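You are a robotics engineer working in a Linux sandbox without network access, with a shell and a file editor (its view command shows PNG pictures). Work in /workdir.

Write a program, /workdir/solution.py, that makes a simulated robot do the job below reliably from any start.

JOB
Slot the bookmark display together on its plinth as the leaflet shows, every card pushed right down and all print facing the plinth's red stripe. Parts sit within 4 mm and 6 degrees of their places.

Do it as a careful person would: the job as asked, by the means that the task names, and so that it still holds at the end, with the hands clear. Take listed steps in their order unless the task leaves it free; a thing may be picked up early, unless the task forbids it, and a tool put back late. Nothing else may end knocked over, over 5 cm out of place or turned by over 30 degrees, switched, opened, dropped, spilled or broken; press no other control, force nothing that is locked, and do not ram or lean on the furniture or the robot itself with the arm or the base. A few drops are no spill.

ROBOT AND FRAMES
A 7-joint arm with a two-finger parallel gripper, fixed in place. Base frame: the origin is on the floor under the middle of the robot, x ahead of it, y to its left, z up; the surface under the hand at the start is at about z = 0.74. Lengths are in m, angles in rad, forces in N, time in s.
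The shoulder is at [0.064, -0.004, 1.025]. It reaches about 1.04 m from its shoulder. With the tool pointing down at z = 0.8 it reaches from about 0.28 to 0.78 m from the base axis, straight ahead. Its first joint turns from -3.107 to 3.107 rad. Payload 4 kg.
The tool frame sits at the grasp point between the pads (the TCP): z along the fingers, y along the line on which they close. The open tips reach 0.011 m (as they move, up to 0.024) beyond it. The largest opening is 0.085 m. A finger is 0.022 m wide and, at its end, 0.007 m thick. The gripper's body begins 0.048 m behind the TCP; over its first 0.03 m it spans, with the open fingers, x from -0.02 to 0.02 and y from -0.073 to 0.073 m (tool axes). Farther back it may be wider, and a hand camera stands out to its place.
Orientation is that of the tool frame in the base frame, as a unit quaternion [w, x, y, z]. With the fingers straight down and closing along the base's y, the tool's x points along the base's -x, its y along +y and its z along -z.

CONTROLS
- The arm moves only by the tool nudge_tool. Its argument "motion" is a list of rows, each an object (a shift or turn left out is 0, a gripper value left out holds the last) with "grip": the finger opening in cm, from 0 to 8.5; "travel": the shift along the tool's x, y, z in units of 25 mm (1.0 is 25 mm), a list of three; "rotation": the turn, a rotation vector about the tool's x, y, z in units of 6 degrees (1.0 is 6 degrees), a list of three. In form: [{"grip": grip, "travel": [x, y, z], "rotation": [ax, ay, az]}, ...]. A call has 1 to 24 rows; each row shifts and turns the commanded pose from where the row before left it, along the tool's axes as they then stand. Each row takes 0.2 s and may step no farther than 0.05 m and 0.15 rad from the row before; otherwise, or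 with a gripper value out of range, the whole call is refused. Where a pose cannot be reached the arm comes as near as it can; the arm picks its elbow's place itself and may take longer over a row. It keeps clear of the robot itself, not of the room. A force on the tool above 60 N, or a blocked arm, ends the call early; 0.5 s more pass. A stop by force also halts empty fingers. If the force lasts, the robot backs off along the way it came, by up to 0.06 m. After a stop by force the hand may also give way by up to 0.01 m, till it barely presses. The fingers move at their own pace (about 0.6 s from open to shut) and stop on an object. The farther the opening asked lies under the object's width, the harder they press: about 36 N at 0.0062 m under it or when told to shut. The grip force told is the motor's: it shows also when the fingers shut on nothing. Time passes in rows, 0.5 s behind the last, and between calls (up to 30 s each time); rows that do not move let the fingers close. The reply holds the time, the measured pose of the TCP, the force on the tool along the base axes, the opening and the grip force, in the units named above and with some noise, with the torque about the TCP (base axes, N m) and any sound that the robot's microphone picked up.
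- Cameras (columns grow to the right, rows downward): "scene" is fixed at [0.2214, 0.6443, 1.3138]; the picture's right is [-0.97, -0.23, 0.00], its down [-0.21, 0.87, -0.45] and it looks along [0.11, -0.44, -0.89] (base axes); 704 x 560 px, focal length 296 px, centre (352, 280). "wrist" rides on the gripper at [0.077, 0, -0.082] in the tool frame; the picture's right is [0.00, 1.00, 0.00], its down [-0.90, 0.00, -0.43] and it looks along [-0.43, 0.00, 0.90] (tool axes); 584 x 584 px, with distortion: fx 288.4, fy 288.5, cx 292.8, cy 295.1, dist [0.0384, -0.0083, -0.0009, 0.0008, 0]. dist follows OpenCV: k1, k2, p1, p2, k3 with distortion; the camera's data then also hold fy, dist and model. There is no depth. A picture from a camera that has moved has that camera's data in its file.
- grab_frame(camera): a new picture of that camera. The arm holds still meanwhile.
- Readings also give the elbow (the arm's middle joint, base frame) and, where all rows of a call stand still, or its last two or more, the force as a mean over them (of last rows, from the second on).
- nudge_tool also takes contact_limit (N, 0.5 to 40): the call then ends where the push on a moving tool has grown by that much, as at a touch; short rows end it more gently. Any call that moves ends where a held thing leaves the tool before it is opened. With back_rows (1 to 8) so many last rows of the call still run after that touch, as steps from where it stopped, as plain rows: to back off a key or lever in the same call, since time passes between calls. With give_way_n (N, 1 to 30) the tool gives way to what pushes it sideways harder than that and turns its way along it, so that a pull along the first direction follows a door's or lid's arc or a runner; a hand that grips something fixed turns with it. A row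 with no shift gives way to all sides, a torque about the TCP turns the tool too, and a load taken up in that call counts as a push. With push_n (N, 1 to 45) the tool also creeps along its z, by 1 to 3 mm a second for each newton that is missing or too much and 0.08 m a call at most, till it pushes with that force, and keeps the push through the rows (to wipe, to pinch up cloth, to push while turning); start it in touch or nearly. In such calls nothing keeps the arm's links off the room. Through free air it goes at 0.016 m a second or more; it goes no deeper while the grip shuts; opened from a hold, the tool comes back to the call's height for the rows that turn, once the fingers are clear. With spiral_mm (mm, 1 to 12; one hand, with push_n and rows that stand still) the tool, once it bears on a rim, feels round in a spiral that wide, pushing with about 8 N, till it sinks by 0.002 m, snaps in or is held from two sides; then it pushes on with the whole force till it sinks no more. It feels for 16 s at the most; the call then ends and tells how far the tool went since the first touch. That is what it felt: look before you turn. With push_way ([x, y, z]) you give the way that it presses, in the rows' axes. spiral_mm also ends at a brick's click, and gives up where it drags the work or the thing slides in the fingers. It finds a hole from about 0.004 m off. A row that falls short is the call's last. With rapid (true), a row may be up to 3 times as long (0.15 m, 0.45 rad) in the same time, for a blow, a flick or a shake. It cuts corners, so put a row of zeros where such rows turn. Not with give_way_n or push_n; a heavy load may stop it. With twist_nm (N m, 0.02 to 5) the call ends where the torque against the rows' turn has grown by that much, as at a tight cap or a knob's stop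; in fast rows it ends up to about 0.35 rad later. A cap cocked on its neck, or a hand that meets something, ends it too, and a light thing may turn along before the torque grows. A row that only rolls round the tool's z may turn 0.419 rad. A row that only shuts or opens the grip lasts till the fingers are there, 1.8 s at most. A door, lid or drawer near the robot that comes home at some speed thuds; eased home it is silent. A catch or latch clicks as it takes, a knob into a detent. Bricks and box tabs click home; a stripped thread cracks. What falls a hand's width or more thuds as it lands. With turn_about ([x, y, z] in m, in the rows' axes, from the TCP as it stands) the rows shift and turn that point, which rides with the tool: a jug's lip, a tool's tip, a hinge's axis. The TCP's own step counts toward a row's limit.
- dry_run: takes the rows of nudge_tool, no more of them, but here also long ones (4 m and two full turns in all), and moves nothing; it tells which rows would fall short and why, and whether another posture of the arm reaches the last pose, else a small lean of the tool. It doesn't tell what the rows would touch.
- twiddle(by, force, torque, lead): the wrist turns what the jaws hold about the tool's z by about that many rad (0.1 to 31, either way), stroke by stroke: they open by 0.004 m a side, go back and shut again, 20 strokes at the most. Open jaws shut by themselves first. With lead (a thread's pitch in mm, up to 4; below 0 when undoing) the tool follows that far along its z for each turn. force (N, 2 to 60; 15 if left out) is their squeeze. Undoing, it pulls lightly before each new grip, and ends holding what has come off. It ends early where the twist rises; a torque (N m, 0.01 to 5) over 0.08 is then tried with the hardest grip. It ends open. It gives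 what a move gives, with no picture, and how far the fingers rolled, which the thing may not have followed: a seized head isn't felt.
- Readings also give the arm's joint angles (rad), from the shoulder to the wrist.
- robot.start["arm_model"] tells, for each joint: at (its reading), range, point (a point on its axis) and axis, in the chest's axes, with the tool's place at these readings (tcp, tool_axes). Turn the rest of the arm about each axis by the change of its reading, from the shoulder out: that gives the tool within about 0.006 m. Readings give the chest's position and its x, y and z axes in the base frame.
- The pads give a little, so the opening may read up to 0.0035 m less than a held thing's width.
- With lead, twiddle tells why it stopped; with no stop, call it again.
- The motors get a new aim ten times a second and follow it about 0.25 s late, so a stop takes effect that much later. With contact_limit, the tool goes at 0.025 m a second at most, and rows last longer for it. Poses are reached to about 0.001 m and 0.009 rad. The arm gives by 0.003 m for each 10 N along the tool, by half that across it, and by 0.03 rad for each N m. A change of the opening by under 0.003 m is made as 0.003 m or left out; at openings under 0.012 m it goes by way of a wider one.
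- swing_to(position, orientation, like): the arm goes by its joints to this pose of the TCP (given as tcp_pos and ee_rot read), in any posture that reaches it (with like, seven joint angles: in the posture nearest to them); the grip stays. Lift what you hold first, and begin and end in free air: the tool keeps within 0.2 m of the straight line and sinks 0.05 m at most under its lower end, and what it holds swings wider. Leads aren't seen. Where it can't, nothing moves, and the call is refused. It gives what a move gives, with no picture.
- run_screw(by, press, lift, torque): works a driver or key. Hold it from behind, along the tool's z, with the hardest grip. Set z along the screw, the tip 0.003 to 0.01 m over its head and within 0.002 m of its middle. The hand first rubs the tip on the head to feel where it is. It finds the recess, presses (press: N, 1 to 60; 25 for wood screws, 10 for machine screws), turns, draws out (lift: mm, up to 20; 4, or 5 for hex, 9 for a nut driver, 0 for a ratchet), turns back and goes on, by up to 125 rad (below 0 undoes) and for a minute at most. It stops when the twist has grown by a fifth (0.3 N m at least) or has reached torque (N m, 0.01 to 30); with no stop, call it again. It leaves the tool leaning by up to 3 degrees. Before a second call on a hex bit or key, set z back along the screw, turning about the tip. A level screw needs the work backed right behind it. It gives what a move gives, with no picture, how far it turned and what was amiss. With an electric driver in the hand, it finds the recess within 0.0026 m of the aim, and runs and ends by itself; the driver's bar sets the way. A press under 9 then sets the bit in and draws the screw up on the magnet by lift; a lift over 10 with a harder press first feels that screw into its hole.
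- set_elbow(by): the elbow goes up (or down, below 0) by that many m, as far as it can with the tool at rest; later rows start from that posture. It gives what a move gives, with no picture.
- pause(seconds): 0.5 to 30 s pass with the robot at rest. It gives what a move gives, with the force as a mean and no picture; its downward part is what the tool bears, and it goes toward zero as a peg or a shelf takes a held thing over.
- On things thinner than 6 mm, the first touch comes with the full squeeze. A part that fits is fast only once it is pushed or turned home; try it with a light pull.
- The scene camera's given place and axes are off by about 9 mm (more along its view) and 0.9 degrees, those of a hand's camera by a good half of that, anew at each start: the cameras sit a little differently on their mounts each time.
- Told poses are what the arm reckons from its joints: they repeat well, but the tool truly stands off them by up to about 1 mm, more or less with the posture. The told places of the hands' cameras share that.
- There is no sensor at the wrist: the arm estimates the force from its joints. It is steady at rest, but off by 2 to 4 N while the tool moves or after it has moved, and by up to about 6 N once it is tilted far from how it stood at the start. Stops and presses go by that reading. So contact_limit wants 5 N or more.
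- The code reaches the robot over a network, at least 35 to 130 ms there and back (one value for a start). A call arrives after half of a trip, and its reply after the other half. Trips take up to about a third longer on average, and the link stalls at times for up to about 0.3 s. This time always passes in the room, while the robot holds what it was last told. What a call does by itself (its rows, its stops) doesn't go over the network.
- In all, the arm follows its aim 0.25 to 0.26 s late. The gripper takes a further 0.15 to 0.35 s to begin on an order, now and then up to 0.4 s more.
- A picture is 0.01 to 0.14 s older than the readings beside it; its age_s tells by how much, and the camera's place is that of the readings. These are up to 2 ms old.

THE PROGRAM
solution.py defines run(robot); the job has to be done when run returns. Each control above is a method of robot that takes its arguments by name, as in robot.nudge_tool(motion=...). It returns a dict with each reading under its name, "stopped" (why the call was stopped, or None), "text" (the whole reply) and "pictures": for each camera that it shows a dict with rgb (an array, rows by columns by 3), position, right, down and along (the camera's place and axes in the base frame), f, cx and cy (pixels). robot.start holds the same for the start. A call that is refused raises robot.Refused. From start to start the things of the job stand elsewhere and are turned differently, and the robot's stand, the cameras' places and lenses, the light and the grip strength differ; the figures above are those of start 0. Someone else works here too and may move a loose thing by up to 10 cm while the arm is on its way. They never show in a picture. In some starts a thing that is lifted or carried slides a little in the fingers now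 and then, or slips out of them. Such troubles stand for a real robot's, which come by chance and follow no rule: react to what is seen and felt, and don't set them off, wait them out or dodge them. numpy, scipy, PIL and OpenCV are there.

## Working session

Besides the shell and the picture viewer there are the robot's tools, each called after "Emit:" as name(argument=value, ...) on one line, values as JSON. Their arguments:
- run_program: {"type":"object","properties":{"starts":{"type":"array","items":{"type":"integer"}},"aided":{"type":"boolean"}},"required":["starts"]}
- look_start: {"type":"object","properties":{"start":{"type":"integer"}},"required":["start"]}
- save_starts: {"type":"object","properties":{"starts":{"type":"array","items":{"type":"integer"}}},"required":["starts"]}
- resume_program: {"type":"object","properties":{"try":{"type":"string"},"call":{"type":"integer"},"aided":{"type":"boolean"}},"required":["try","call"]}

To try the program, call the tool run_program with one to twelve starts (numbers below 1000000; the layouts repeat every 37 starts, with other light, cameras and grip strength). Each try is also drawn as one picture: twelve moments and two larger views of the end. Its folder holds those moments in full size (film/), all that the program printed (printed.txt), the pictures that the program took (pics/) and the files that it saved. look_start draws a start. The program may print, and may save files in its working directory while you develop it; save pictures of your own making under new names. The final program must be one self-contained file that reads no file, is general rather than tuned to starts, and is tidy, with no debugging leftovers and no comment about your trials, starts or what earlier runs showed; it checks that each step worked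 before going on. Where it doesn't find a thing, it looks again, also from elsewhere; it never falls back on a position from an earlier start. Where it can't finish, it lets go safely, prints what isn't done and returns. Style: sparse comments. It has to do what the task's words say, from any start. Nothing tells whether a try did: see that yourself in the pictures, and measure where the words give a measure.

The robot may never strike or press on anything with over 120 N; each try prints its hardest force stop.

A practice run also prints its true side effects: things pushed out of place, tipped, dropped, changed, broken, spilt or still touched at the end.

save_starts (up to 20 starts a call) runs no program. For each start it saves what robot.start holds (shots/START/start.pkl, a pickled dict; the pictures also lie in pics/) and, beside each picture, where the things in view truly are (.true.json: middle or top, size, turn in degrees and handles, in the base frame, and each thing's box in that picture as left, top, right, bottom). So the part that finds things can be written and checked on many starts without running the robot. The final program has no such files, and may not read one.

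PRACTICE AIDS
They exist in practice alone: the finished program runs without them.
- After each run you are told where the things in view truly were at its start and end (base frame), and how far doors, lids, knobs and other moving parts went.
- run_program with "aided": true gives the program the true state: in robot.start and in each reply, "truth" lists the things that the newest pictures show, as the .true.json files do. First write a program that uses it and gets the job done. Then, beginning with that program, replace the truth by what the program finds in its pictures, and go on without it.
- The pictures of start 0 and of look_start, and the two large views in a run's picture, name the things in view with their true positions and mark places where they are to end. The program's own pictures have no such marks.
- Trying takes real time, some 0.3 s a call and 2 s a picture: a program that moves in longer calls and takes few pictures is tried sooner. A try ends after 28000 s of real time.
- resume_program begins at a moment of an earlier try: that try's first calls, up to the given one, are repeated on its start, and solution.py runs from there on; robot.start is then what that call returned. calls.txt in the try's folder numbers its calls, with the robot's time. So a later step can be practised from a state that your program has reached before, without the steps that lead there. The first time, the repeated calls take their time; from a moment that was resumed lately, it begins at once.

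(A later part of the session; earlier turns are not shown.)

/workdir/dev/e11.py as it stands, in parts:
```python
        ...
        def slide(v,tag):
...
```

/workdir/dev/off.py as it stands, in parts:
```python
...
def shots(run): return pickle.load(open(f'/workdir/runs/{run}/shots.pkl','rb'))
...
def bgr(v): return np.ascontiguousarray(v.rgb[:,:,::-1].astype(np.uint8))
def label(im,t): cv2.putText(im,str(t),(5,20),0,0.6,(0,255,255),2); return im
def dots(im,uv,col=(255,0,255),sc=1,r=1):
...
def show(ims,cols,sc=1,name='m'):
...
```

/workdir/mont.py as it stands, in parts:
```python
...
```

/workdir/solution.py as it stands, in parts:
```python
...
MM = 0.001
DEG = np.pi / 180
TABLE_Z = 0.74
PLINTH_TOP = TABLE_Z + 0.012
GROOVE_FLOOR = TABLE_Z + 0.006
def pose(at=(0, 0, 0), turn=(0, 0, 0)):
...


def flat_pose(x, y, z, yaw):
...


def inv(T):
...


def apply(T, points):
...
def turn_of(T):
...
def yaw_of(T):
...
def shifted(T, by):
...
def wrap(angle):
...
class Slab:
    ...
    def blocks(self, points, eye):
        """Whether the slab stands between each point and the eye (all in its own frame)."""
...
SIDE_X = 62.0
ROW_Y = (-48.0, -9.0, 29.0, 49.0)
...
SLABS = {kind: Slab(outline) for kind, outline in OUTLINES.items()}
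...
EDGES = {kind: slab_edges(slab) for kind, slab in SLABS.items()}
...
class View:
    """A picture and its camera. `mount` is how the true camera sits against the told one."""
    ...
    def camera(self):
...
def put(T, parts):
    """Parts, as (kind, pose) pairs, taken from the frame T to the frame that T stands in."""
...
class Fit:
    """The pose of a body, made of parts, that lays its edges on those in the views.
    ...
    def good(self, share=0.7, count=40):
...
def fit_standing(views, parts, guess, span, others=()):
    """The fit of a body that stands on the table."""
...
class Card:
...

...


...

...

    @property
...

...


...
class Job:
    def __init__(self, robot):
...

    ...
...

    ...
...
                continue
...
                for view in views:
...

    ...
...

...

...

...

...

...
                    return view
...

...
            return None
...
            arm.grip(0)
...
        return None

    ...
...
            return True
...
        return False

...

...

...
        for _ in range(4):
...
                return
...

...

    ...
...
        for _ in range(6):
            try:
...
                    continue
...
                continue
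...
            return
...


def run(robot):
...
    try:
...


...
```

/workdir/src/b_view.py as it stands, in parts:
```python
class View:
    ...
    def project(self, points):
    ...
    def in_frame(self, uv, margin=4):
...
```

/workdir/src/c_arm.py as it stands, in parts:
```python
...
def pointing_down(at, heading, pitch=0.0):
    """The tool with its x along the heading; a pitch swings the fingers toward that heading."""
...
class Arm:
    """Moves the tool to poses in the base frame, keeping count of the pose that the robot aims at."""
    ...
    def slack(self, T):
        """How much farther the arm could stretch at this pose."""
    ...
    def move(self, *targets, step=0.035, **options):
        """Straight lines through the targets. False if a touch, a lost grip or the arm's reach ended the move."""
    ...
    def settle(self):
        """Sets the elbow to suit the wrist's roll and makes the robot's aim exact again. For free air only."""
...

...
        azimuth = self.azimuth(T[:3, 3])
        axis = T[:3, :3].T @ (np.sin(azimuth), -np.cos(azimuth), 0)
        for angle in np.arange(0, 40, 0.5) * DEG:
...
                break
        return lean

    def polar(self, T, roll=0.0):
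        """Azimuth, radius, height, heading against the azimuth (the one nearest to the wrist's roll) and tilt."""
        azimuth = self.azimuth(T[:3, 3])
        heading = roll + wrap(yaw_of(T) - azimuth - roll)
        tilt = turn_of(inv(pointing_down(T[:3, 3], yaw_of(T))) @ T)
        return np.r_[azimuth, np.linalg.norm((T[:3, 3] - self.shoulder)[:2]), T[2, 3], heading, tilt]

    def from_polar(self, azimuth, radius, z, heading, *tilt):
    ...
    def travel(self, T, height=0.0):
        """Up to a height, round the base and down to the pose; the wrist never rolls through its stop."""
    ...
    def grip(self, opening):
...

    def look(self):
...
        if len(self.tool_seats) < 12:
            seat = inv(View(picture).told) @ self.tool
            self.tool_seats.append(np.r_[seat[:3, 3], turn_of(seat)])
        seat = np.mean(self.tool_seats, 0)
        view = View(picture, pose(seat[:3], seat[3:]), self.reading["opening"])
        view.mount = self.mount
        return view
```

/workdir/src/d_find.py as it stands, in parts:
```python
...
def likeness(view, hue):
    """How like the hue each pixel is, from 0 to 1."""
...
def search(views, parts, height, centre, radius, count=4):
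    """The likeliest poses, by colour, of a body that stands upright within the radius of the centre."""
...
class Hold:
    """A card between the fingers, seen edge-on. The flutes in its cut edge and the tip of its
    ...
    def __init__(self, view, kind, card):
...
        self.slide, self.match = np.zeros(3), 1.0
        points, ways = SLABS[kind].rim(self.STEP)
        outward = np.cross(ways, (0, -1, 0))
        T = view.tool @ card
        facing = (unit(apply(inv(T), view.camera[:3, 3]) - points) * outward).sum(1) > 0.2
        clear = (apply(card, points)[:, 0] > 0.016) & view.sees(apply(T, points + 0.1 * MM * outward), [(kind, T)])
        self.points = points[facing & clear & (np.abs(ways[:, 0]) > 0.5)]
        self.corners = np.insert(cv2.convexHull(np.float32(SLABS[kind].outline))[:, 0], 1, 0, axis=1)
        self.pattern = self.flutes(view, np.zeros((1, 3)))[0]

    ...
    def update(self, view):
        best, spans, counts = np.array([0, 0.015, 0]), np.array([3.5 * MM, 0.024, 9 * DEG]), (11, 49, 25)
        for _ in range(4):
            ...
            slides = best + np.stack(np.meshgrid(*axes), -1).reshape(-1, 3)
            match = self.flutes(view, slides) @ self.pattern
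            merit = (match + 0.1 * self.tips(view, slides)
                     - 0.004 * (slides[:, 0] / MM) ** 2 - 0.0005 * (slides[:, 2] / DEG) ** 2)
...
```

```bash
cd /workdir && python - <<'E'
s=open('src/c_arm.py').read()
old=s[s.index('    def within_reach'):s.index('    def polar')]
new='''    def within_reach(self, T, pivot=(0, 0, 0)):
        """The pose, with the wrist leaning toward the robot about the pivot as far as it takes to get there."""
        azimuth = self.azimuth(T[:3, 3])
        axis = T[:3, :3].T @ (np.sin(azimuth), -np.cos(azimuth), 0)
        for angle in np.arange(0, 40, 0.5) * DEG:
            lean = T @ pose(pivot, axis * angle) @ inv(pose(pivot))
            if self.slack(lean) >= 7 * MM:
                break
        return lean

'''
s=s.replace(old,new)
s=s.replace('''    def look(self):
        picture = self.robot.grab_frame(camera="wrist")["pictures"]["wrist"]
''','''    def look(self):
        self.reading = self.robot.grab_frame(camera="wrist")
        picture = self.reading["pictures"]["wrist"]
''')
open('src/c_arm.py','w').write(s)
s=open('src/d_find.py').read()
s=s.replace('''        self.kind = kind
        self.first = self.card = card
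''','''        card = pose(turn=np.cross(card[:3, 1] * np.sign(card[1, 1]), (0, 1, 0))) @ card
        self.first = self.card = card = shifted(card, (0, -card[1, 3], 0))
''').replace('TIPW * self','0.1 * self').replace('TIPW=0.2\n','')
open('src/d_find.py','w').write(s)
E
cat > src/e_job.py <<'E'


PLINTH = [("plinth", np.eye(4))]
LOOSE_CAMERA = (0.05, 0.05, 0.01, 0.02, 0.02, 0.5)
OPEN = 0.014
CLEAR_Z = 0.99


class Unfinished(Exception):
    pass


class Dropped(Exception):
    pass


class Card:
    """`seat` is its place on the plinth, `entry` how far over that it starts to slot in, `grip` where it is held."""

    def __init__(self, name, x, y, z, yaw, entry, grip):
        self.name, self.kind = name, name.split()[0]
        self.seat = flat_pose(x * MM, y * MM, z * MM, yaw * DEG)
        self.entry, self.grip = entry * MM, np.insert(grip, 1, 0) * MM
        self.corners = np.insert(SLABS[self.kind].outline, 1, 0, axis=1)
        self.parts = [(self.kind, np.eye(4))]
        self.pose = None
        self.placed = False


class Holder:
    """A grooved holder and the cards that still stand in it, each with its pose in the holder's frame."""

    def __init__(self, *cards):
        self.cards = {card: pose((0, across * MM, -card.corners[:, 2].min())) for card, across in cards}
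        self.rails = [("rails", pose((0, across * MM, 0))) for _, across in cards]
        self.pose = None

    @property
    def parts(self):
        return [(card.kind, local) for card, local in self.cards.items()] + self.rails

    def stand_at(self, T):
        self.pose = T
        for card, local in self.cards.items():
            card.pose = T @ local


def level(T, z):
    return flat_pose(T[0, 3], T[1, 3], z, yaw_of(T))


def best_of(fits):
    return max(fits, key=lambda fit: fit.share * min(fit.count / 100, 1))


class Job:
    def __init__(self, robot):
        self.robot, self.arm = robot, Arm(robot)
        self.plinth = None
        self.cards = first, second, yellow, orange, red, divider, header = (
            Card("side card 1", SIDE_X, 0, 0, 90, 11, (10, 68)),
            Card("side card 2", -SIDE_X, 0, 0, 90, 11, (10, 68)),
            Card("yellow tier", 0, ROW_Y[0], 0, 0, 60, (0, 56)),
            Card("orange tier", 0, ROW_Y[1], 0, 0, 80, (0, 78)),
            Card("red tier", 0, ROW_Y[2], 0, 0, 101, (0, 108)),
            Card("divider", 0, 0, 0, 90, 116, (0, 114)),
            Card("header", 0, ROW_Y[3], 56, 0, 56, (0, 115)))
        self.holders = (Holder((first, -55), (second, 55), (divider, 0)),
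                        Holder((yellow, -72), (orange, -24), (red, 24), (header, 72)))

    @property
    def display(self):
        return PLINTH + [(card.kind, card.seat) for card in self.cards if card.placed]

    def around(self, card=None):
        """Everything that may hide the card."""
        solids = put(self.plinth, self.display)
        solids += [part for holder in self.holders if holder.pose is not None for part in put(holder.pose, holder.rails)]
        return solids + [(other.kind, other.pose) for other in self.cards
                         if other is not card and not other.placed and other.pose is not None]

    def overview(self, azimuth):
        self.arm.travel(self.arm.from_polar(min(azimuth, 100 * DEG), 0.28, 1.05, 0, 0, 35 * DEG, 0), 1.03)
        return self.arm.look()

    def spot_plinth(self, view):
        eye, along = view.camera[:3, 3], view.camera[:3, 2]
        centre = eye + along * (TABLE_Z - eye[2]) / along[2]
        fit = best_of(Fit([view], self.display, guess, (0.012, 0.012, 0, 0, 0, 0.08), LOOSE_CAMERA)
                      for guess in search([view], self.display, PLINTH_TOP, centre, 0.5))
        return fit.pose if fit.good(0.8) else None

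    def scene(self):
        return View(self.robot.grab_frame(camera="scene")["pictures"]["scene"])

    def survey(self):
        """Finds the plinth, sets the hand camera right by it, and finds the holders."""
        arm = self.arm
        for turn in np.array([0, 0, -35, 35, -70, 70]) * DEG:
            seen = self.spot_plinth(self.scene())
            azimuth = arm.azimuth(seen[:3, 3]) if seen is not None else arm.azimuth(self.robot.start["tcp_pos"]) + turn
            views = [self.overview(azimuth)]
            arm.settle()
            seen = self.spot_plinth(views[0])
            if seen is None:
                continue
            azimuth = arm.azimuth(seen[:3, 3])
            for heading, back, height in ((100, 0.04, 0.18), (0, 0.03, 0.2), (-100, 0.04, 0.18)):
                over = pointing_down((*seen[:2, 3], PLINTH_TOP + height), azimuth + heading * DEG)
                arm.travel(over @ pose((-back, 0, 0)), 0.94)
                views.append(arm.look())
            for span in (0.02, 0.006):
                fits = [Fit([view], PLINTH, seen, (span, span, span, 0, 0, 0), LOOSE_CAMERA) for view in views]
                mount, seen, misfit = calibrate(views, [fit.pose for fit in fits])
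                for view in views:
                    view.mount = mount
            if misfit < 0.8 and all(fit.good() for fit in fits):
                arm.mount, self.plinth = mount, seen
                return self.find_holders(self.holders, views[:1])
        raise Unfinished("the plinth was not found")

    def find_holders(self, holders, views=()):
        azimuth = self.arm.azimuth(self.plinth[:3, 3])
        views = list(views) + [self.overview(azimuth + turn * DEG) for turn in (-25, 25)]
        for holder in holders:
            fit = best_of(fit_standing(views, holder.parts, guess, 0.012, put(self.plinth, self.display))
                          for guess in search(views, holder.parts, GROOVE_FLOOR, self.plinth[:3, 3], 0.45))
            if fit.good(0.55):
                holder.stand_at(level(fit.pose, GROOVE_FLOOR))

    def grasp_for(self, card):
        """The tool's pose on the card: of the two ways round, the one that rolls the wrist less."""
        def roll(G):
            return max(abs(self.arm.polar(T @ G)[3]) for T in (card.pose, self.plinth @ card.seat))
        bias = 90 * DEG if card.kind in ("side", "divider") else 0
        forward, backward = pointing_down(card.grip, 0), pointing_down(card.grip, np.pi)
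        return forward if roll(forward) + bias < roll(backward) else backward

    def close_look(self, card):
        """A view of the card's face, from its printed or its more open side."""
        G = self.grasp_for(card)
        middle = card.corners.mean(0)
        top = apply(card.pose, card.corners)[:, 2].max()
        points, solids = apply(card.pose, EDGES[card.kind].points[::4]), self.around(card)

        def stand(side):
            T = card.pose @ pointing_down((middle[0], side * 0.09, 0), yaw_of(G)) @ pose((-0.025, 0, 0))
            return pointing_down((*T[:2, 3], max(top + 0.06, 0.94)), yaw_of(T))

        def hidden(T):
            eye = apply(T, (0.077, 0, -0.082))
            return np.any([SLABS[kind].blocks(apply(inv(S), points), apply(inv(S), eye))
                           for kind, S in solids if kind in SLABS], 0).mean() - 0.3 * self.arm.slack(T)

        sides = (-1, 1) if card.kind in ("side", "divider") else (-1,)
        self.arm.travel(min(map(stand, sides), key=hidden), CLEAR_Z)
        self.arm.settle()
        return self.arm.look()

    def locate(self, card):
        for _ in range(3):
            if card.pose is not None:
                view = self.close_look(card)
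                fit = fit_standing([view], card.parts, card.pose, 0.012, self.around(card))
                if fit.good():
                    card.pose = fit.pose
                    return view
            self.find_holders([holder for holder in self.holders if card in holder.cards])
        raise Unfinished(f"the {card.name} was not found")

    def grab(self, card, view):
        """Shuts the fingers on the card where it stands."""
        arm, G = self.arm, self.grasp_for(card)
        arm.travel(arm.within_reach(card.pose @ G @ pose((0, 0, -0.065))), 0.94)
        fit = fit_standing([view, arm.look()], card.parts, card.pose, 0, self.around(card))
        if not fit.good():
            return None
        card.pose = fit.pose
        above = arm.aim
        if arm.move(shifted(arm.within_reach(shifted(card.pose @ G, (0, 0, 0.03))), (0, 0, -0.03)), contact_limit=8):
            arm.grip(0)
            if 0.002 < arm.reading["opening"] < 0.007:
                return Hold(arm.look(), card.kind, inv(arm.tool) @ card.pose)
            arm.grip(OPEN)
        arm.move(above)
        return None

    def still_held(self):
        if self.arm.reading["opening"] < 0.002:
            raise Dropped

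    def watch(self, hold):
        self.still_held()
        view = self.arm.look()
        self.still_held()
        hold.update(view)
        return view

    def release(self):
        self.arm.grip(OPEN)
        self.arm.move(self.arm.tool @ pose((0, 0, -0.06)))

    def lift(self, hold):
        """Lifts the card from its groove. If it has slid far, sets it back for a new grip."""
        start = self.arm.aim
        self.arm.move(shifted(start, (0, 0, 0.03)), step=0.015)
        self.watch(hold)
        if hold.slide[1] < 0.012 and hold.match > 0.85:
            return True
        self.arm.move(shifted(start, (0, 0, hold.slide[1] - 3 * MM)), contact_limit=8)
        self.release()
        return False

    def over_seat(self, card, hold, height, aside=0.0):
        """The tool's pose that has the card upright at that height over its seat."""
        T = self.plinth @ card.seat @ pose((0, aside, height)) @ inv(hold.card)
        return self.arm.within_reach(T, hold.card[:3, 3])

    def sight(self, card, hold):
        """Measures the card in the hand and the display under it. False if the display is not there."""
        view = self.watch(hold)
        fit = fit_standing([view], self.display, self.plinth, 0.008, [(card.kind, view.tool @ hold.card)])
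        if fit.good():
            self.plinth = level(fit.pose, PLINTH_TOP)
        return fit.good()

    def carry(self, card, hold):
        tops = [apply(T, np.insert(SLABS[kind].outline, 1, 0, axis=1))[:, 2].max()
                for kind, T in self.around(card) if kind in SLABS]
        clear = max(tops) + 0.025 - card.corners[:, 2].min()
        for _ in range(4):
            high = self.over_seat(card, hold, max(clear - (self.plinth @ card.seat)[2, 3], card.entry + 0.03))
            self.arm.travel(high, high[2, 3])
            if self.sight(card, hold):
                return
            seen = self.spot_plinth(self.scene())
            if seen is not None:
                self.plinth = level(seen, PLINTH_TOP)
        raise Unfinished("the plinth was lost from view")

    def gap(self, card, T):
        """How high the card's higher end is over its seat."""
        ends = [(x, 0, 0) for x in (-SIDE_X * MM, SIDE_X * MM)]
        return apply(inv(self.plinth @ card.seat) @ T, ends)[:, 2].max()

    def press(self, card, hold, aside=0.0):
        for force in (15, 20):
            self.arm.move(self.over_seat(card, hold, -6 * MM, aside), contact_limit=force, step=0.006)
            self.watch(hold)
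            if self.gap(card, self.arm.tool @ hold.card) < 2 * MM:
                return True
        return False

    def insert(self, card, hold):
        for aside in np.array([0, 0, 0.8, -0.8, 1.6, -1.6]) * MM:
            self.arm.move(self.over_seat(card, hold, card.entry + 0.01), contact_limit=12)
            if not self.sight(card, hold):
                self.carry(card, hold)
                continue
            self.arm.move(self.over_seat(card, hold, card.entry + 0.005, aside))
            if self.press(card, hold, aside):
                return True
        return False

    def seated(self, card):
        card.pose = self.plinth @ card.seat
        fit = Fit([self.close_look(card)], card.parts, card.pose, (0, 0, 0.012, 0, 0.06, 0),
                  (1 * MM, 0.5 * MM, 0.02, 0.01, 0.1, 0.01), self.around(card))
        card.pose = fit.pose
        return fit.good() and self.gap(card, card.pose) < 2.5 * MM

    def place(self, card):
        for _ in range(6):
            try:
                hold = self.grab(card, self.locate(card))
                if hold is None or not self.lift(hold):
                    continue
                self.carry(card, hold)
                if not self.insert(card, hold):
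                    raise Unfinished(f"the {card.name} does not go in")
                self.release()
            except Dropped:
                self.arm.grip(OPEN)
                continue
            if not self.seated(card):
                raise Unfinished(f"the {card.name} is not right down")
            card.placed = True
            for holder in self.holders:
                holder.cards.pop(card, None)
            return
        raise Unfinished(f"the {card.name} could not be taken")


def run(robot):
    job = Job(robot)
    try:
        job.arm.grip(OPEN)
        job.survey()
        for card in job.cards:
            job.place(card)
    except Unfinished as why:
        print("Not done:", why)
E
cat > dev/dbg.py <<'E'


import pickle, sys
np.set_printoptions(precision=1, suppress=True, linewidth=200)
SHOTS = []
LAST = {}
LOG = open('log.txt', 'w')
def log(*a, **k): print(*a, file=LOG, flush=True, **k)
def both(*a): print(*a); log(*a)
def p6(T): return np.r_[T[:3, 3] * 1000, turn_of(T) / DEG]
def callers():
    f, out = sys._getframe(2), []
    while f:
        if isinstance(f.f_locals.get('self'), Job) and not f.f_code.co_name.startswith('<'): out.append(f.f_code.co_name)
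        f = f.f_back
    return out
def keep(view, arm, tag):
    job = LAST['job']
    SHOTS.append(dict(rgb=cv2.imencode('.png', view.rgb.astype(np.uint8))[1], told=view.told, tool=view.tool, opening=view.opening, mount=view.mount, tag=tag,
        focal=view.focal, centre=view.centre, dist=view.dist, time=arm.reading['time'], aim=arm.aim, truth=LAST.get('truth'), card=LAST.get('card'),
        plinth=job.plinth, cards=[(c.kind, c.pose, c.placed) for c in job.cards], holders=[h.pose for h in job.holders]))
    log(f'[{len(SHOTS) - 1}] {tag} t={arm.reading["time"]} call={LAST["calls"]}')
_look = Arm.look
def look(self):
    view = _look(self); keep(view, self, '<'.join(callers()[:3])); return view
Arm.look = look
_scene = Job.scene
def scene(self):
    view = _scene(self); keep(view, self.arm, 'scene'); return view
Job.scene = scene
def truth_off(kind, T):
    """True middle in the estimated frame (mm), true tilt, yaw error."""
    ts = [t for t in LAST.get('truth') or [] if t['name'].startswith('display' if kind == 'plinth' else kind)]
    if not ts: return ''
    mid = np.array([0, 0, -0.006]) if kind == 'plinth' else np.insert((SLABS[kind].outline.min(0) + SLABS[kind].outline.max(0)) / 2, 1, 0)
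    t = min(ts, key=lambda t: np.linalg.norm(t['centre'] - apply(T, mid)))
    yaw = wrap((t['yaw'] + (90 if kind in ('side', 'divider') else 0)) * DEG - yaw_of(T)) / DEG
    return f"true{(apply(inv(T), t['centre']) - mid) * 1000} yaw {yaw:.1f} tilt {np.degrees(np.arccos(min(T[2, 2], 1))):.0f}/{t.get('tilt', 0)}"
_fit = Fit.__init__
def fit(self, views, parts, guess, *a, **k):
    _fit(self, views, parts, guess, *a, **k)
    log('    fit', parts[0][0], len(parts), f'{self.share:.2f} {self.count}', p6(inv(guess) @ self.pose), truth_off(parts[0][0], self.pose @ parts[0][1]))
Fit.__init__ = fit
_upd = Hold.update
def upd(self, view):
    _upd(self, view)
    log(f'    hold {self.match:.2f} n={len(self.points)}', self.slide / (MM, MM, DEG), truth_off(LAST['card'].split()[0], view.tool @ self.card))
Hold.update = upd
_cal = calibrate
def calibrate(*a):
    r = _cal(*a); log('    cal', p6(r[0]), f'{r[2]:.2f}', truth_off('plinth', r[1])); return r
def traced(name, short=False):
    f = getattr(Job, name)
    def g(self, *a, **k):
        if name == 'place': LAST['card'] = a[0].name; log('=====', a[0].name)
        try: r = f(self, *a, **k)
        except Dropped:
            log(f'  {name} DROPPED')
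            if name == 'still_held': both('DROP', LAST['card'], callers()[:3], 't', self.arm.reading['time'], self.arm.reading['tcp_pos'], 'call', LAST['calls'])
            raise
        if name == 'gap': log(f'    gap {r * 1000:.1f} F', self.arm.force)
        elif name != 'still_held':
            log(f'  {name} ->', r if isinstance(r, (bool, np.bool_, type(None))) else 'ok')
            if short and (r is None or (isinstance(r, (bool, np.bool_)) and not r)): print('  no', name, LAST['card'], 'call', LAST['calls'])
        return r
    setattr(Job, name, g)
for n in ('place', 'gap', 'still_held', 'carry', 'locate'): traced(n)
for n in ('grab', 'lift', 'press', 'sight', 'seated'): traced(n, True)
_job = Job.__init__
def job_init(self, robot):
    LAST['job'] = self; LAST['calls'] = 0
    for name in ('nudge_tool', 'swing_to', 'pause', 'set_elbow', 'grab_frame', 'dry_run'):
        def wrapper(_f=getattr(robot, name), _n=name, **kw):
            LAST['calls'] += 1
            r = _f(**kw)
            if _n == 'grab_frame': LAST['truth'] = r.get('truth')
            elif _n != 'dry_run' and (r['stopped'] or 'out of reach' in r['text']):
                log('   ', _n, len(kw.get('motion', [])), kw.get('contact_limit'), 'tcp', r['tcp_pos'], 'F', r['wrist_force'], 'o', r['opening'], 'STOP', str(r['stopped'])[:90], 'REACH' if 'out of reach' in r['text'] else '')
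                if 'out of reach' in r['text'] or (r['stopped'] and not kw.get('contact_limit') and 'left the tool' not in r['stopped']): print('  stop', callers()[:3], str(r['stopped'])[:60], 'call', LAST['calls'])
            return r
        setattr(robot, name, wrapper)
    _job(self, robot)
Job.__init__ = job_init
_run = run
def run(robot):
    try:
        _run(robot)
        job = LAST['job']
        if not all(c.placed for c in job.cards) and job.plinth is not None and job.arm.reading['opening'] > 0.008:
            for d in (25, 0, -25): job.overview(job.arm.azimuth(job.plinth[:3, 3]) + d * DEG)
            job.scene()
    finally:
        pickle.dump(SHOTS, open('shots.pkl', 'wb'))
        print('t', LAST['job'].arm.reading['time'], 'calls', LAST['calls'])
E
cat > mk <<'E'
#!/bin/bash
cd /workdir; cat src/*.py dev/dbg.py "$@" > solution.py
E
./mk && python -c "import ast;ast.parse(open('solution.py').read())" && grep -n "^time\|tcp_pos" runs/018_start0/calls.txt | head -3; head -c 600 runs/018_start0/calls.txt
```

```text
1 1.4 s nudge_tool
2 6.7 s nudge_tool
3 7.9 s nudge_tool
4 10.2 s swing_to
5 10.2 s grab_frame
6 12.6 s nudge_tool
7 12.7 s grab_frame
8 15.1 s nudge_tool
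9 15.1 s grab_frame
10 20.1 s nudge_tool
11 20.1 s grab_frame
12 25.1 s nudge_tool
13 25.2 s grab_frame
14 30.1 s nudge_tool
15 30.2 s grab_frame
16 35.2 s nudge_tool
17 37.7 s swing_to
18 37.8 s grab_frame
19 39.5 s nudge_tool
20 39.6 s grab_frame
21 42.8 s nudge_tool
22 44.1 s nudge_tool
23 44.2 s grab_frame
24 45.5 s nudge_tool
25 50.9 s nudge_tool
26 53.8 s nudge_tool
27 53.9 s grab_frame
28 54.7 s nudge_tool
29 54.8 s grab_frame
30 55.6
```

Emit:
run_program(starts=[0,27], aided=true)

```text
start 0: the program crashed; ended at 9 s after 5 calls; force stops 0; side effects: none; picture: runs/019_start0/film.png
truly, at the start (base frame, m): display plinth middle [0.407, 0.468, 0.746], turned 134.0 degrees; yellow tier card middle [0.576, 0.238, 0.781], turned -26.0 degrees; orange tier card middle [0.597, 0.282, 0.793], turned -26.0 degrees; red tier card middle [0.618, 0.325, 0.804], turned -26.0 degrees; header card middle [0.639, 0.368, 0.818], turned -26.0 degrees; side card middle [0.334, 0.633, 0.809], turned -13.0 degrees; side card middle [0.226, 0.658, 0.809], turned -13.0 degrees; divider card middle [0.278, 0.635, 0.813], turned -13.0 degrees; grooved card holder middle [0.608, 0.303, 0.753], turned -26.0 degrees; grooved card holder middle [0.28, 0.645, 0.753], turned 77.0 degrees; bookmark display leaflet middle [0.572, 0.691, 0.873], turned -41.0 degrees
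truly, at the end (base frame, m): display plinth middle [0.407, 0.468, 0.746], turned 134.0 degrees; yellow tier card middle [0.576, 0.238, 0.781], turned -26.0 degrees; orange tier card middle [0.597, 0.282, 0.793], turned -26.0 degrees; red tier card middle [0.618, 0.325, 0.804], turned -26.0 degrees; header card middle [0.639, 0.368, 0.818], turned -26.0 degrees; side card middle [0.334, 0.633, 0.809], turned -13.0 degrees; side card middle [0.226, 0.658, 0.809], turned -13.0 degrees; divider card middle [0.278, 0.635, 0.813], turned -13.0 degrees
Traceback (most recent call last):
  File "solution.py", line 1057, in run
    _run(robot)
    ~~~~^^^^^^^
  File "solution.py", line 966, in run
    job.survey()
    ~~~~~~~~~~^^
  File "solution.py", line 770, in survey
    views = [self.overview(azimuth)]
             ~~~~~~~~~~~~~^^^^^^^^^
  File "solution.py", line 752, in overview
    return self.arm.look()
           ~~~~~~~~~~~~~^^
  File "solution.py", line 995, in look
    view = _look(self); keep(view, self, '<'.join(callers()[:3])); return view
  File "solution.py", line 540, in look
    seat = inv(View(picture).told) @ self.tool
                                     ^^^^^^^^^
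  File "solution.py", line 432, in tool
    return reading_pose(self.reading)
  File "solution.py", line 398, in reading_pose
    w, x, y, z = reading["ee_rot"]
                 ~~~~~~~^^^^^^^^^^
KeyError: 'ee_rot'

During handling of the above exception, another exception occurred:

Traceback (most recent call last):
  File "solution.py", line 1064, in run
    print('t', LAST['job'].arm.reading['time'], 'calls', LAST['calls'])
               ~~~~~~~~~~~~~~~~~~~~~~~^^^^^^^^
KeyError: 'time'

start 27: the program crashed; ended at 8 s after 4 calls; force stops 0; side effects: none; picture: runs/019_start27/film.png
truly, at the start (base frame, m): display plinth middle [0.488, 0.399, 0.746], turned -34.0 degrees; yellow tier card middle [0.597, 0.24, 0.781], turned -61.0 degrees; orange tier card middle [0.639, 0.264, 0.793], turned -61.0 degrees; red tier card middle [0.681, 0.287, 0.804], turned -61.0 degrees; header card middle [0.723, 0.31, 0.818], turned -61.0 degrees; side card middle [0.333, 0.564, 0.809], turned -18.0 degrees; side card middle [0.228, 0.597, 0.809], turned -18.0 degrees; divider card middle [0.277, 0.571, 0.813], turned -18.0 degrees; grooved card holder middle [0.28, 0.58, 0.753], turned 72.0 degrees
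truly, at the end (base frame, m): display plinth middle [0.488, 0.399, 0.746], turned -34.0 degrees; yellow tier card middle [0.597, 0.24, 0.781], turned -61.0 degrees; orange tier card middle [0.639, 0.264, 0.793], turned -61.0 degrees; red tier card middle [0.681, 0.287, 0.804], turned -61.0 degrees; header card middle [0.723, 0.31, 0.818], turned -61.0 degrees; side card middle [0.333, 0.564, 0.809], turned -18.0 degrees; side card middle [0.228, 0.597, 0.809], turned -18.0 degrees; divider card middle [0.277, 0.571, 0.813], turned -18.0 degrees
Traceback (most recent call last):
  File "solution.py", line 1057, in run
    _run(robot)
    ~~~~^^^^^^^
  File "solution.py", line 966, in run
    job.survey()
    ~~~~~~~~~~^^
  File "solution.py", line 770, in survey
    views = [self.overview(azimuth)]
             ~~~~~~~~~~~~~^^^^^^^^^
  File "solution.py", line 752, in overview
    return self.arm.look()
           ~~~~~~~~~~~~~^^
  File "solution.py", line 995, in look
    view = _look(self); keep(view, self, '<'.join(callers()[:3])); return view
  File "solution.py", line 540, in look
    seat = inv(View(picture).told) @ self.tool
                                     ^^^^^^^^^
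  File "solution.py", line 432, in tool
    return reading_pose(self.reading)
  File "solution.py", line 398, in reading_pose
    w, x, y, z = reading["ee_rot"]
                 ~~~~~~~^^^^^^^^^^
KeyError: 'ee_rot'

During handling of the above exception, another exception occurred:

Traceback (most recent call last):
  File "solution.py", line 1064, in run
    print('t', LAST['job'].arm.reading['time'], 'calls', LAST['calls'])
               ~~~~~~~~~~~~~~~~~~~~~~~^^^^^^^^
KeyError: 'time'
```

```bash
cd /workdir && python - <<'E'
s=open('src/c_arm.py').read()
s=s.replace('''        self.reading = self.robot.grab_frame(camera="wrist")
        picture = self.reading["pictures"]["wrist"]
''','''        picture = self.robot.grab_frame(camera="wrist")["pictures"]["wrist"]
''')
open('src/c_arm.py','w').write(s)
s=open('src/e_job.py').read()
s=s.replace('''        view = self.arm.look()
        self.still_held()
        hold.update(view)
''','''        view = self.arm.look()
        hold.update(view)
        if hold.match < 0.85:
            self.arm.grip(0)
            self.still_held()
''')
open('src/e_job.py','w').write(s)
E
./mk
```

```text
(no output)
```

Emit:
run_program(starts=[0,27], aided=true)

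```text
start 0: the program ran to its end; ended at 110 s after 72 calls; force stops 0; side effects: cd side0 is still touched; picture: runs/020_start0/film.png
truly, at the start (base frame, m): display plinth middle [0.407, 0.468, 0.746], turned 134.0 degrees; yellow tier card middle [0.576, 0.238, 0.781], turned -26.0 degrees; orange tier card middle [0.597, 0.282, 0.793], turned -26.0 degrees; red tier card middle [0.618, 0.325, 0.804], turned -26.0 degrees; header card middle [0.639, 0.368, 0.818], turned -26.0 degrees; side card middle [0.334, 0.633, 0.809], turned -13.0 degrees; side card middle [0.226, 0.658, 0.809], turned -13.0 degrees; divider card middle [0.278, 0.635, 0.813], turned -13.0 degrees; grooved card holder middle [0.608, 0.303, 0.753], turned -26.0 degrees; grooved card holder middle [0.28, 0.645, 0.753], turned 77.0 degrees; bookmark display leaflet middle [0.572, 0.691, 0.873], turned -41.0 degrees
truly, at the end (base frame, m): display plinth middle [0.409, 0.47, 0.746], turned 135.0 degrees; yellow tier card middle [0.576, 0.238, 0.781], turned -26.0 degrees; side card middle [0.366, 0.516, 0.815], turned 136.0 degrees; side card middle [0.226, 0.658, 0.809], turned -13.0 degrees; divider card middle [0.277, 0.636, 0.813], turned -13.0 degrees; grooved card holder middle [0.28, 0.645, 0.753], turned 77.0 degrees; bookmark display leaflet middle [0.572, 0.691, 0.873], turned -41.0 degrees; grooved card holder middle [0.608, 0.303, 0.753], turned -26.0 degrees
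  no press side card 1 call 37
  no press side card 1 call 44
  no press side card 1 call 51
  no press side card 1 call 58
  no press side card 1 call 65
  no press side card 1 call 72
Not done: the side card 1 does not go in
t 109.9 calls 72

start 27: the program ran to its end; ended at 76 s after 33 calls; force stops 0; side effects: none; picture: runs/020_start27/film.png
truly, at the start (base frame, m): display plinth middle [0.488, 0.399, 0.746], turned -34.0 degrees; yellow tier card middle [0.597, 0.24, 0.781], turned -61.0 degrees; orange tier card middle [0.639, 0.264, 0.793], turned -61.0 degrees; red tier card middle [0.681, 0.287, 0.804], turned -61.0 degrees; header card middle [0.723, 0.31, 0.818], turned -61.0 degrees; side card middle [0.333, 0.564, 0.809], turned -18.0 degrees; side card middle [0.228, 0.597, 0.809], turned -18.0 degrees; divider card middle [0.277, 0.571, 0.813], turned -18.0 degrees; grooved card holder middle [0.28, 0.58, 0.753], turned 72.0 degrees
truly, at the end (base frame, m): display plinth middle [0.488, 0.399, 0.746], turned -34.0 degrees; yellow tier card middle [0.597, 0.24, 0.781], turned -61.0 degrees; orange tier card middle [0.639, 0.264, 0.793], turned -61.0 degrees; red tier card middle [0.681, 0.287, 0.804], turned -61.0 degrees; header card middle [0.723, 0.31, 0.818], turned -61.0 degrees; side card middle [0.333, 0.564, 0.809], turned -18.0 degrees; side card middle [0.228, 0.597, 0.809], turned -18.0 degrees; divider card middle [0.277, 0.571, 0.813], turned -18.0 degrees
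Not done: the side card 1 was not found
t 75.3 calls 33
```

```bash
cd /workdir && cat runs/020_start0/log.txt | cut -c1-190 | head -90; echo; cut -c1-190 runs/020_start27/log.txt | tail -42 | head -24
cat > /tmp/sh.py <<'E'
exec(open('/workdir/dev/off.py').read())
S=shots(sys.argv[1]); idx=[int(a) for a in sys.argv[2].split(',')]
ims=[]
for i in idx:
    s=S[i]; v=view(s); im=bgr(v)
    if len(sys.argv)>5:
        for k,T,pl in s['cards']:
            if T is not None:
                p=apply(T,EDGES[k].points); dots(im,v.project(p)[v.in_frame(v.project(p))])
    ims.append(label(cv2.resize(im,(584,584)) if im.shape[0]!=584 else im,f"{i} {s['tag']}"))
show(ims,int(sys.argv[3]),float(sys.argv[4]))
E
python /tmp/sh.py 020_start0 7,8,9,10,11,12,13,14 4 0.75
```

```text
[0] scene t=1.3 call=2
    fit plinth 1 1.00 450 [ 0.3  0.9  7.7  0.  -0.1 -0.9] true[-4.9  7.2 -7.7] yaw -0.1 tilt 0/0
    fit plinth 1 0.59 450 [ 3.4  1.3  7.8 -0.   0.  -0.9] true[20.3  7.2 -7.7] yaw -0.1 tilt 0/0
    fit plinth 1 0.64 450 [-10.2   0.5   7.4  -0.   -0.1  -0.9] true[-29.7   7.2  -7.4] yaw -0.1 tilt 0/0
    fit plinth 1 0.60 450 [-4.2  1.8  8.2  0.   0.1 -0.9] true[ 5.1  0.8 -8.2] yaw 179.9 tilt 0/0
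[1] overview<survey t=8.4 call=5
    fit plinth 1 1.00 450 [ 3.4 -0.5 -1.8 -0.9  0.7 -0.3] true[4.3 5.8 1.9] yaw -0.7 tilt 1/0
    fit plinth 1 0.58 450 [ 6.5  0.5 -0.2 -0.7  0.6 -0.2] true[29.5  4.9  0.6] yaw -0.8 tilt 1/0
    fit plinth 1 0.59 450 [-6.9 -0.  -1.2 -0.8  0.6 -0.2] true[-20.7   5.2   1. ] yaw -0.8 tilt 1/0
    fit plinth 1 0.73 450 [ 0.1  3.3 -1.8  0.8 -0.7 -0.3] true[-4.3  2.1  1.8] yaw 179.3 tilt 1/0
[2] survey t=15.8 call=8
[3] survey t=20.8 call=10
[4] survey t=25.8 call=12
    fit plinth 1 1.00 450 [ 0.  -0.  -0.  -0.   0.1 -0. ] true[4.3 5.8 2. ] yaw -0.7 tilt 1/0
    fit plinth 1 1.00 450 [ 6.1  1.2 -3.5  0.5 -1.1  0.4] true[-1.8  4.6  5.4] yaw -1.1 tilt 1/0
    fit plinth 1 1.00 450 [-0.1  3.6 -3.6  0.6 -0.3  0.4] true[4.5 2.1 5.5] yaw -1.1 tilt 0/0
    fit plinth 1 0.99 450 [ 3.8  9.  -3.5  1.1 -0.2  0.4] true[ 0.5 -3.2  5.5] yaw -1.1 tilt 1/0
    cal [-2.8  0.7 -5.2 -0.5 -0.4  0.1] 0.15 true[ 0.1  0.9 -0. ] yaw -0.8 tilt 0/0
    fit plinth 1 1.00 450 [ 0.1  0.7  0.8 -0.4  0.4 -0.2] true[ 0.1  0.2 -0.8] yaw -0.6 tilt 1/0
    fit plinth 1 1.00 450 [ 0.1  0.  -0.2 -0.2  0.1  0. ] true[0.1 0.9 0.2] yaw -0.8 tilt 0/0
    fit plinth 1 1.00 450 [-0.2  0.1 -0.1  0.2  0.1  0. ] true[0.3 0.8 0.1] yaw -0.8 tilt 0/0
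    fit plinth 1 0.99 450 [ 0.  -0.2 -0.2  0.1  0.1 -0. ] true[0.1 1.1 0.2] yaw -0.8 tilt 0/0
    cal [-2.8  0.7 -5.2 -0.5 -0.3  0.1] 0.15 true[ 0.2  0.9 -0. ] yaw -0.8 tilt 0/0
[5] overview<find_holders<survey t=33.4 call=14
[6] overview<find_holders<survey t=37.6 call=16
    fit side 6 0.79 1613 [-2.3 -2.1 -1.6 -0.  -0.   2.4] true[-0.5 -1.2  1.1] yaw -0.4 tilt 0/0
    fit side 6 0.27 1582 [ -9.6 -13.1  -0.5  -0.    0.   -6.1] true[36.4 72.2  0. ] yaw -129.9 tilt 0/0
    fit side 6 0.27 1537 [-11.5   3.3   0.5  -0.   -0.    2.5] true[25.2 27.1 -1. ] yaw 149.5 tilt 0/0
    fit side 6 0.24 1940 [11.3  9.3  0.2  0.  -0.   2.3] true[ 214.1 -176.2   -0.7] yaw -117.3 tilt 0/0
    fit yellow 8 0.75 2396 [ 1.7  2.4  0.3 -0.  -0.  -1.6] true[-2.  -3.3  0.2] yaw -0.4 tilt 0/0
    fit yellow 8 0.55 2375 [ 2.9 -1.3 -0.3  0.   0.   7.2] true[ 3.4 -3.4  0.8] yaw 2.8 tilt 0/0
    fit yellow 8 0.49 2467 [14.9  3.8 -0.   0.   0.   4.5] true[4.6 0.6 0.5] yaw -0.5 tilt 0/0
    fit yellow 8 0.60 2333 [-17.4  -0.2   2.5  -0.   -0.   -1.5] true[-3.3 -4.2 -2. ] yaw -0.5 tilt 0/0
===== side card 1
[7] close_look<locate<g t=51.1 call=20
    fit side 1 0.88 391 [ 0.3 -1.  -0.8 -0.   0.  -0.2] true[-0.9 -0.2  0.3] yaw -0.3 tilt 0/0
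  locate -> ok
[8] grab<g<place t=52.9 call=22
    fit side 1 0.83 533 [-0.  -0.1 -0.3 -0.  -0.   0.1] true[-0.8 -0.2  0.6] yaw -0.3 tilt 0/0
[9] grab<g<place t=57.3 call=25
  grab -> ok
[10] watch<lift<g t=58.5 call=27
    hold 0.96 n=143 [-1.   4.7  4.6] true[-0.9  0.4  5. ] yaw -0.1 tilt 5/0
  lift -> True
[11] watch<sight<g t=67.0 call=30
    hold 0.98 n=143 [-0.2  0.5  0.5] true[-0.4 -0.4  1.2] yaw 0.1 tilt 4/5
    fit plinth 1 1.00 428 [ 0.2 -0.6  0.2  0.   0.   0. ] true[-0.   1.5 -0.2] yaw -0.8 tilt 0/0
  sight -> True
  carry -> None
[12] watch<sight<g t=74.3 call=32
    hold 0.98 n=143 [-0.2  0.6  0.6] true[-0.2  0.3  1.9] yaw 0.2 tilt 0/1
    fit plinth 1 0.99 381 [ 0.  -0.  -0.1  0.  -0.   0. ] true[-0.   1.5  0.1] yaw -0.9 tilt 0/0
  sight -> True
    nudge_tool 4 15 tcp [0.3573, 0.5068, 0.8262] F [-0.4, -0.6, 1.9] o 0.0039 STOP stopped in row 4: the force on the tool changed by as much as was asked; the commanded pos 
[13] watch<press<g t=77.2 call=35
    hold 0.98 n=143 [-0.2  0.3  0.7] true[-0.9  0.1  1.8] yaw 0.3 tilt 1/0
    gap 6.4 F [-0.4 -0.6  1.9]
[14] watch<press<g t=78.6 call=37
    hold 0.98 n=143 [-0.4  0.5  1. ] true[-0.9  0.1  2.3] yaw 0.3 tilt 1/0
    gap 5.9 F [-4.3 -5.7 19.1]
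  press -> False
[15] watch<sight<g t=80.6 call=39
    hold 0.98 n=143 [-0.3  0.   0.9] true[-1.  -0.3  0.9] yaw 0.3 tilt 0/0
    fit plinth 1 1.00 381 [-0.2 -0.6 -0.1  0.  -0.   0.2] true[0.2 0.7 0.1] yaw -0.1 tilt 0/0
  sight -> True
    nudge_tool 4 15 tcp [0.3581, 0.507, 0.8265] F [0.2, -1.2, 0.4] o 0.0039 STOP stopped in row 4: the force on the tool changed by as much as was asked; the commanded pos 
[16] watch<press<g t=83.2 call=42
    hold 0.98 n=143 [-0.4 -0.2  1.2] true[-0.4 -0.2  1. ] yaw -0.1 tilt 0/0
    gap 6.9 F [ 0.2 -1.2  0.4]
[17] watch<press<g t=84.9 call=44
    hold 0.98 n=143 [-0.4 -0.3  1.2] true[-0.5 -0.1  1.3] yaw -0.1 tilt 1/0
    gap 6.5 F [-3.5 -5.7 17.7]
  press -> False
[18] watch<sight<g t=87.0 call=46
    hold 0.97 n=143 [-0.5 -0.2  1.5] true[-0.1 -0.3  1. ] yaw -0.1 tilt 1/0
    fit plinth 1 1.00 380 [-0.2 -0.6 -0.   0.  -0.   0.4] true[0.4 1.3 0. ] yaw -0.5 tilt 0/0
  sight -> True
    nudge_tool 4 15 tcp [0.3597, 0.5067, 0.8288] F [-0.4, -0.2, 0.6] o 0.0039 STOP stopped in row 4: the force on the tool changed by as much as was asked; the commanded pos 
[19] watch<press<g t=89.7 call=49
    hold 0.98 n=143 [-0.5 -0.4  1.4] true[-0.9  0.1  1.8] yaw 0.5 tilt 0/1
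    gap 9.0 F [-0.4 -0.2  0.6]
    nudge_tool 3 20 tcp [0.3589, 0.5065, 0.8261] F [0.1, 0.0, 0.7] o 0.0039 STOP stopped in row 3: the force on the tool changed by as much as was asked; the commanded pos 
[20] watch<press<g t=91.6 call=51
    hold 0.97 n=143 [-0.6 -0.8  1.9] true[-1.  -0.2  0.9] yaw -0.5 tilt 0/0
    gap 6.9 F [0.1 0.  0.7]
  press -> False
[21] watch<sight<g t=93.1 call=53
    hold 0.97 n=143 [-0.6 -0.7  1.9] true[-0.4 -0.2  1.1] yaw 0.4 tilt 0/0
    fit plinth 1 1.00 379 [-0.5 -0.4 -0.2  0.  -0.   0.2] true[0.2 1.  0.2] yaw -0.7 tilt 0/0
  sight -> True

    fit plinth 1 0.94 450 [-5.7 -5.3 -5.4 -0.2  1.   0.1] true[ 1.8 -0.6  9.1] yaw 0.6 tilt 1/0
    fit plinth 1 0.96 450 [-3.1 -5.4 -5.3 -0.4 -0.3  0.2] true[-0.7 -0.5  9. ] yaw 0.6 tilt 1/0
    fit plinth 1 0.96 450 [-3.9 -8.1 -5.3 -1.2 -0.4  0.2] true[-0.   2.1  9. ] yaw 0.6 tilt 1/0
    cal [ 0.5  2.2 -8.4 -0.6 -0.3 -0.3] 0.11 true[ 0.6  0.5 -0. ] yaw 0.4 tilt 0/0
    fit plinth 1 1.00 450 [-0.  -0.6  1.1  0.3  0.1  0. ] true[ 0.7  1.1 -1.1] yaw 0.4 tilt 0/0
    fit plinth 1 0.94 450 [ 0.1 -0.  -0.2  0.1  0.3 -0. ] true[0.6 0.5 0.2] yaw 0.4 tilt 0/0
    fit plinth 1 0.96 450 [-0.1 -0.   0.1 -0.1 -0.   0. ] true[ 0.7  0.6 -0.1] yaw 0.4 tilt 0/0
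    fit plinth 1 0.96 450 [-0.   0.  -0.1  0.  -0.1  0. ] true[0.7 0.5 0.1] yaw 0.4 tilt 0/0
    cal [ 0.6  2.2 -8.4 -0.6 -0.3 -0.3] 0.11 true[0.7 0.5 0. ] yaw 0.4 tilt 0/0
[5] overview<find_holders<survey t=32.8 call=13
[6] overview<find_holders<survey t=37.2 call=15
    fit side 6 0.16 1591 [-7.2 -2.1 -0.2 -0.  -0.   4.9] true[295.    6.9  -0.3] yaw -109.9 tilt 0/0
    fit side 6 0.15 1719 [-6.3  9.4 -0.2  0.   0.  -0.6] true[ -85.9 -193.    -0.3] yaw 147.6 tilt 0/0
    fit side 6 0.11 1473 [-3.4 12.2 -0.   0.   0.  -1.2] true[-131.5 -179.7   -0.5] yaw 136.2 tilt 0/0
    fit side 6 0.18 1470 [-8.7 -5.5 -0.3 -0.   0.   2.9] true[297.3 101.4  -0.2] yaw -92.9 tilt 0/0
    fit yellow 8 0.79 2005 [-1.1 -0.4 -2.3  0.   0.  -1.1] true[-0.7 -1.   2.8] yaw 0.1 tilt 0/0
    fit yellow 8 0.78 2007 [ 8.9 16.6 -2.3  0.   0.  -1.1] true[-0.6 -0.7  2.8] yaw 0.1 tilt 0/0
    fit yellow 8 0.41 1905 [ 2.   3.5 -0.   0.  -0.   7. ] true[ 2.9 -0.2  0.5] yaw 4.0 tilt 0/0
    fit yellow 8 0.30 1996 [-13.3   3.9  -0.6   0.   -0.    4.5] true[-4.7 -2.2  1.1] yaw 3.5 tilt 0/0
===== side card 1
[7] overview<find_holders<locate t=45.0 call=17
[8] overview<find_holders<locate t=49.4 call=19
    fit side 6 0.20 922 [15.2  4.9 -0.   0.  -0.  -5.3] true[-21.2 268.8  -0.5] yaw 131.3 tilt 0/0
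    fit side 6 0.13 1078 [-3.5 10.7  0.1 -0.   0.  -1.7] true[-129.6 -179.2   -0.6] yaw 136.7 tilt 0/0
```

View /workdir/v/m.png

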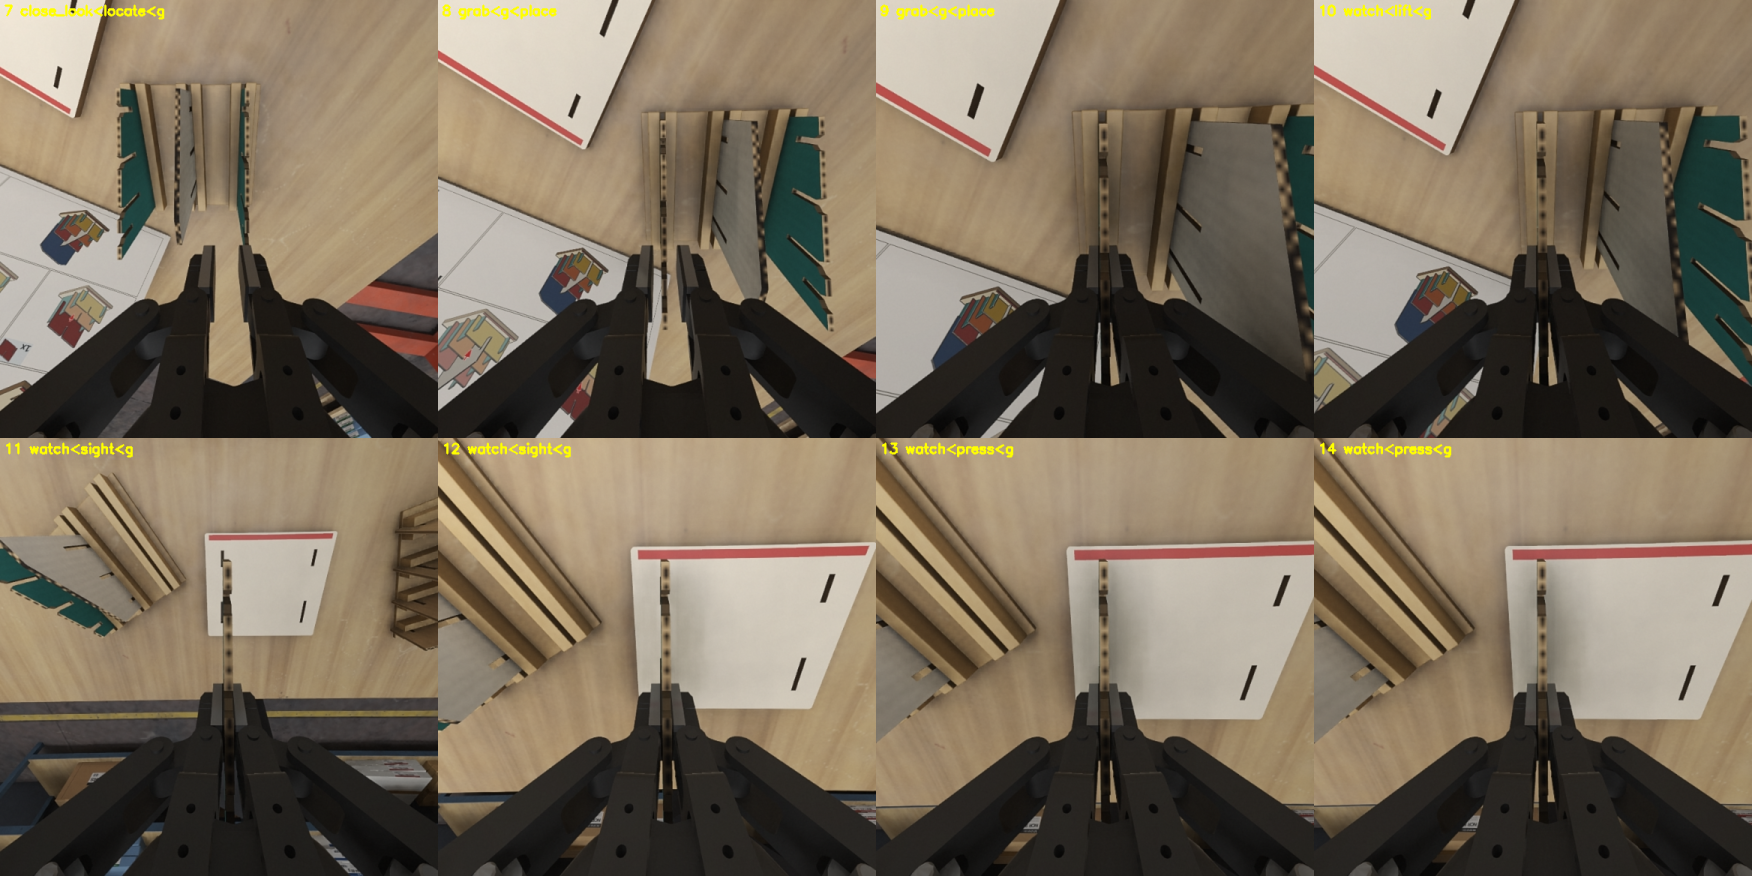

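```bash
cd /workdir && cat > /tmp/t6.py <<'E'
exec(open('/workdir/dev/off.py').read())
S=shots('020_start27')
m=S[5]['mount']
V=[view(S[i],m) for i in (1,5,6,2,3,4)]
ims=[bgr(v) for v in V]+[cv2.cvtColor((likeness(v,'side')*255).astype(np.uint8),cv2.COLOR_GRAY2BGR) for v in V]+[cv2.cvtColor((likeness(v,'divider')*255).astype(np.uint8),cv2.COLOR_GRAY2BGR) for v in V]
show(ims,6,0.5)
E
python /tmp/t6.py
```

```text
(no output)
```

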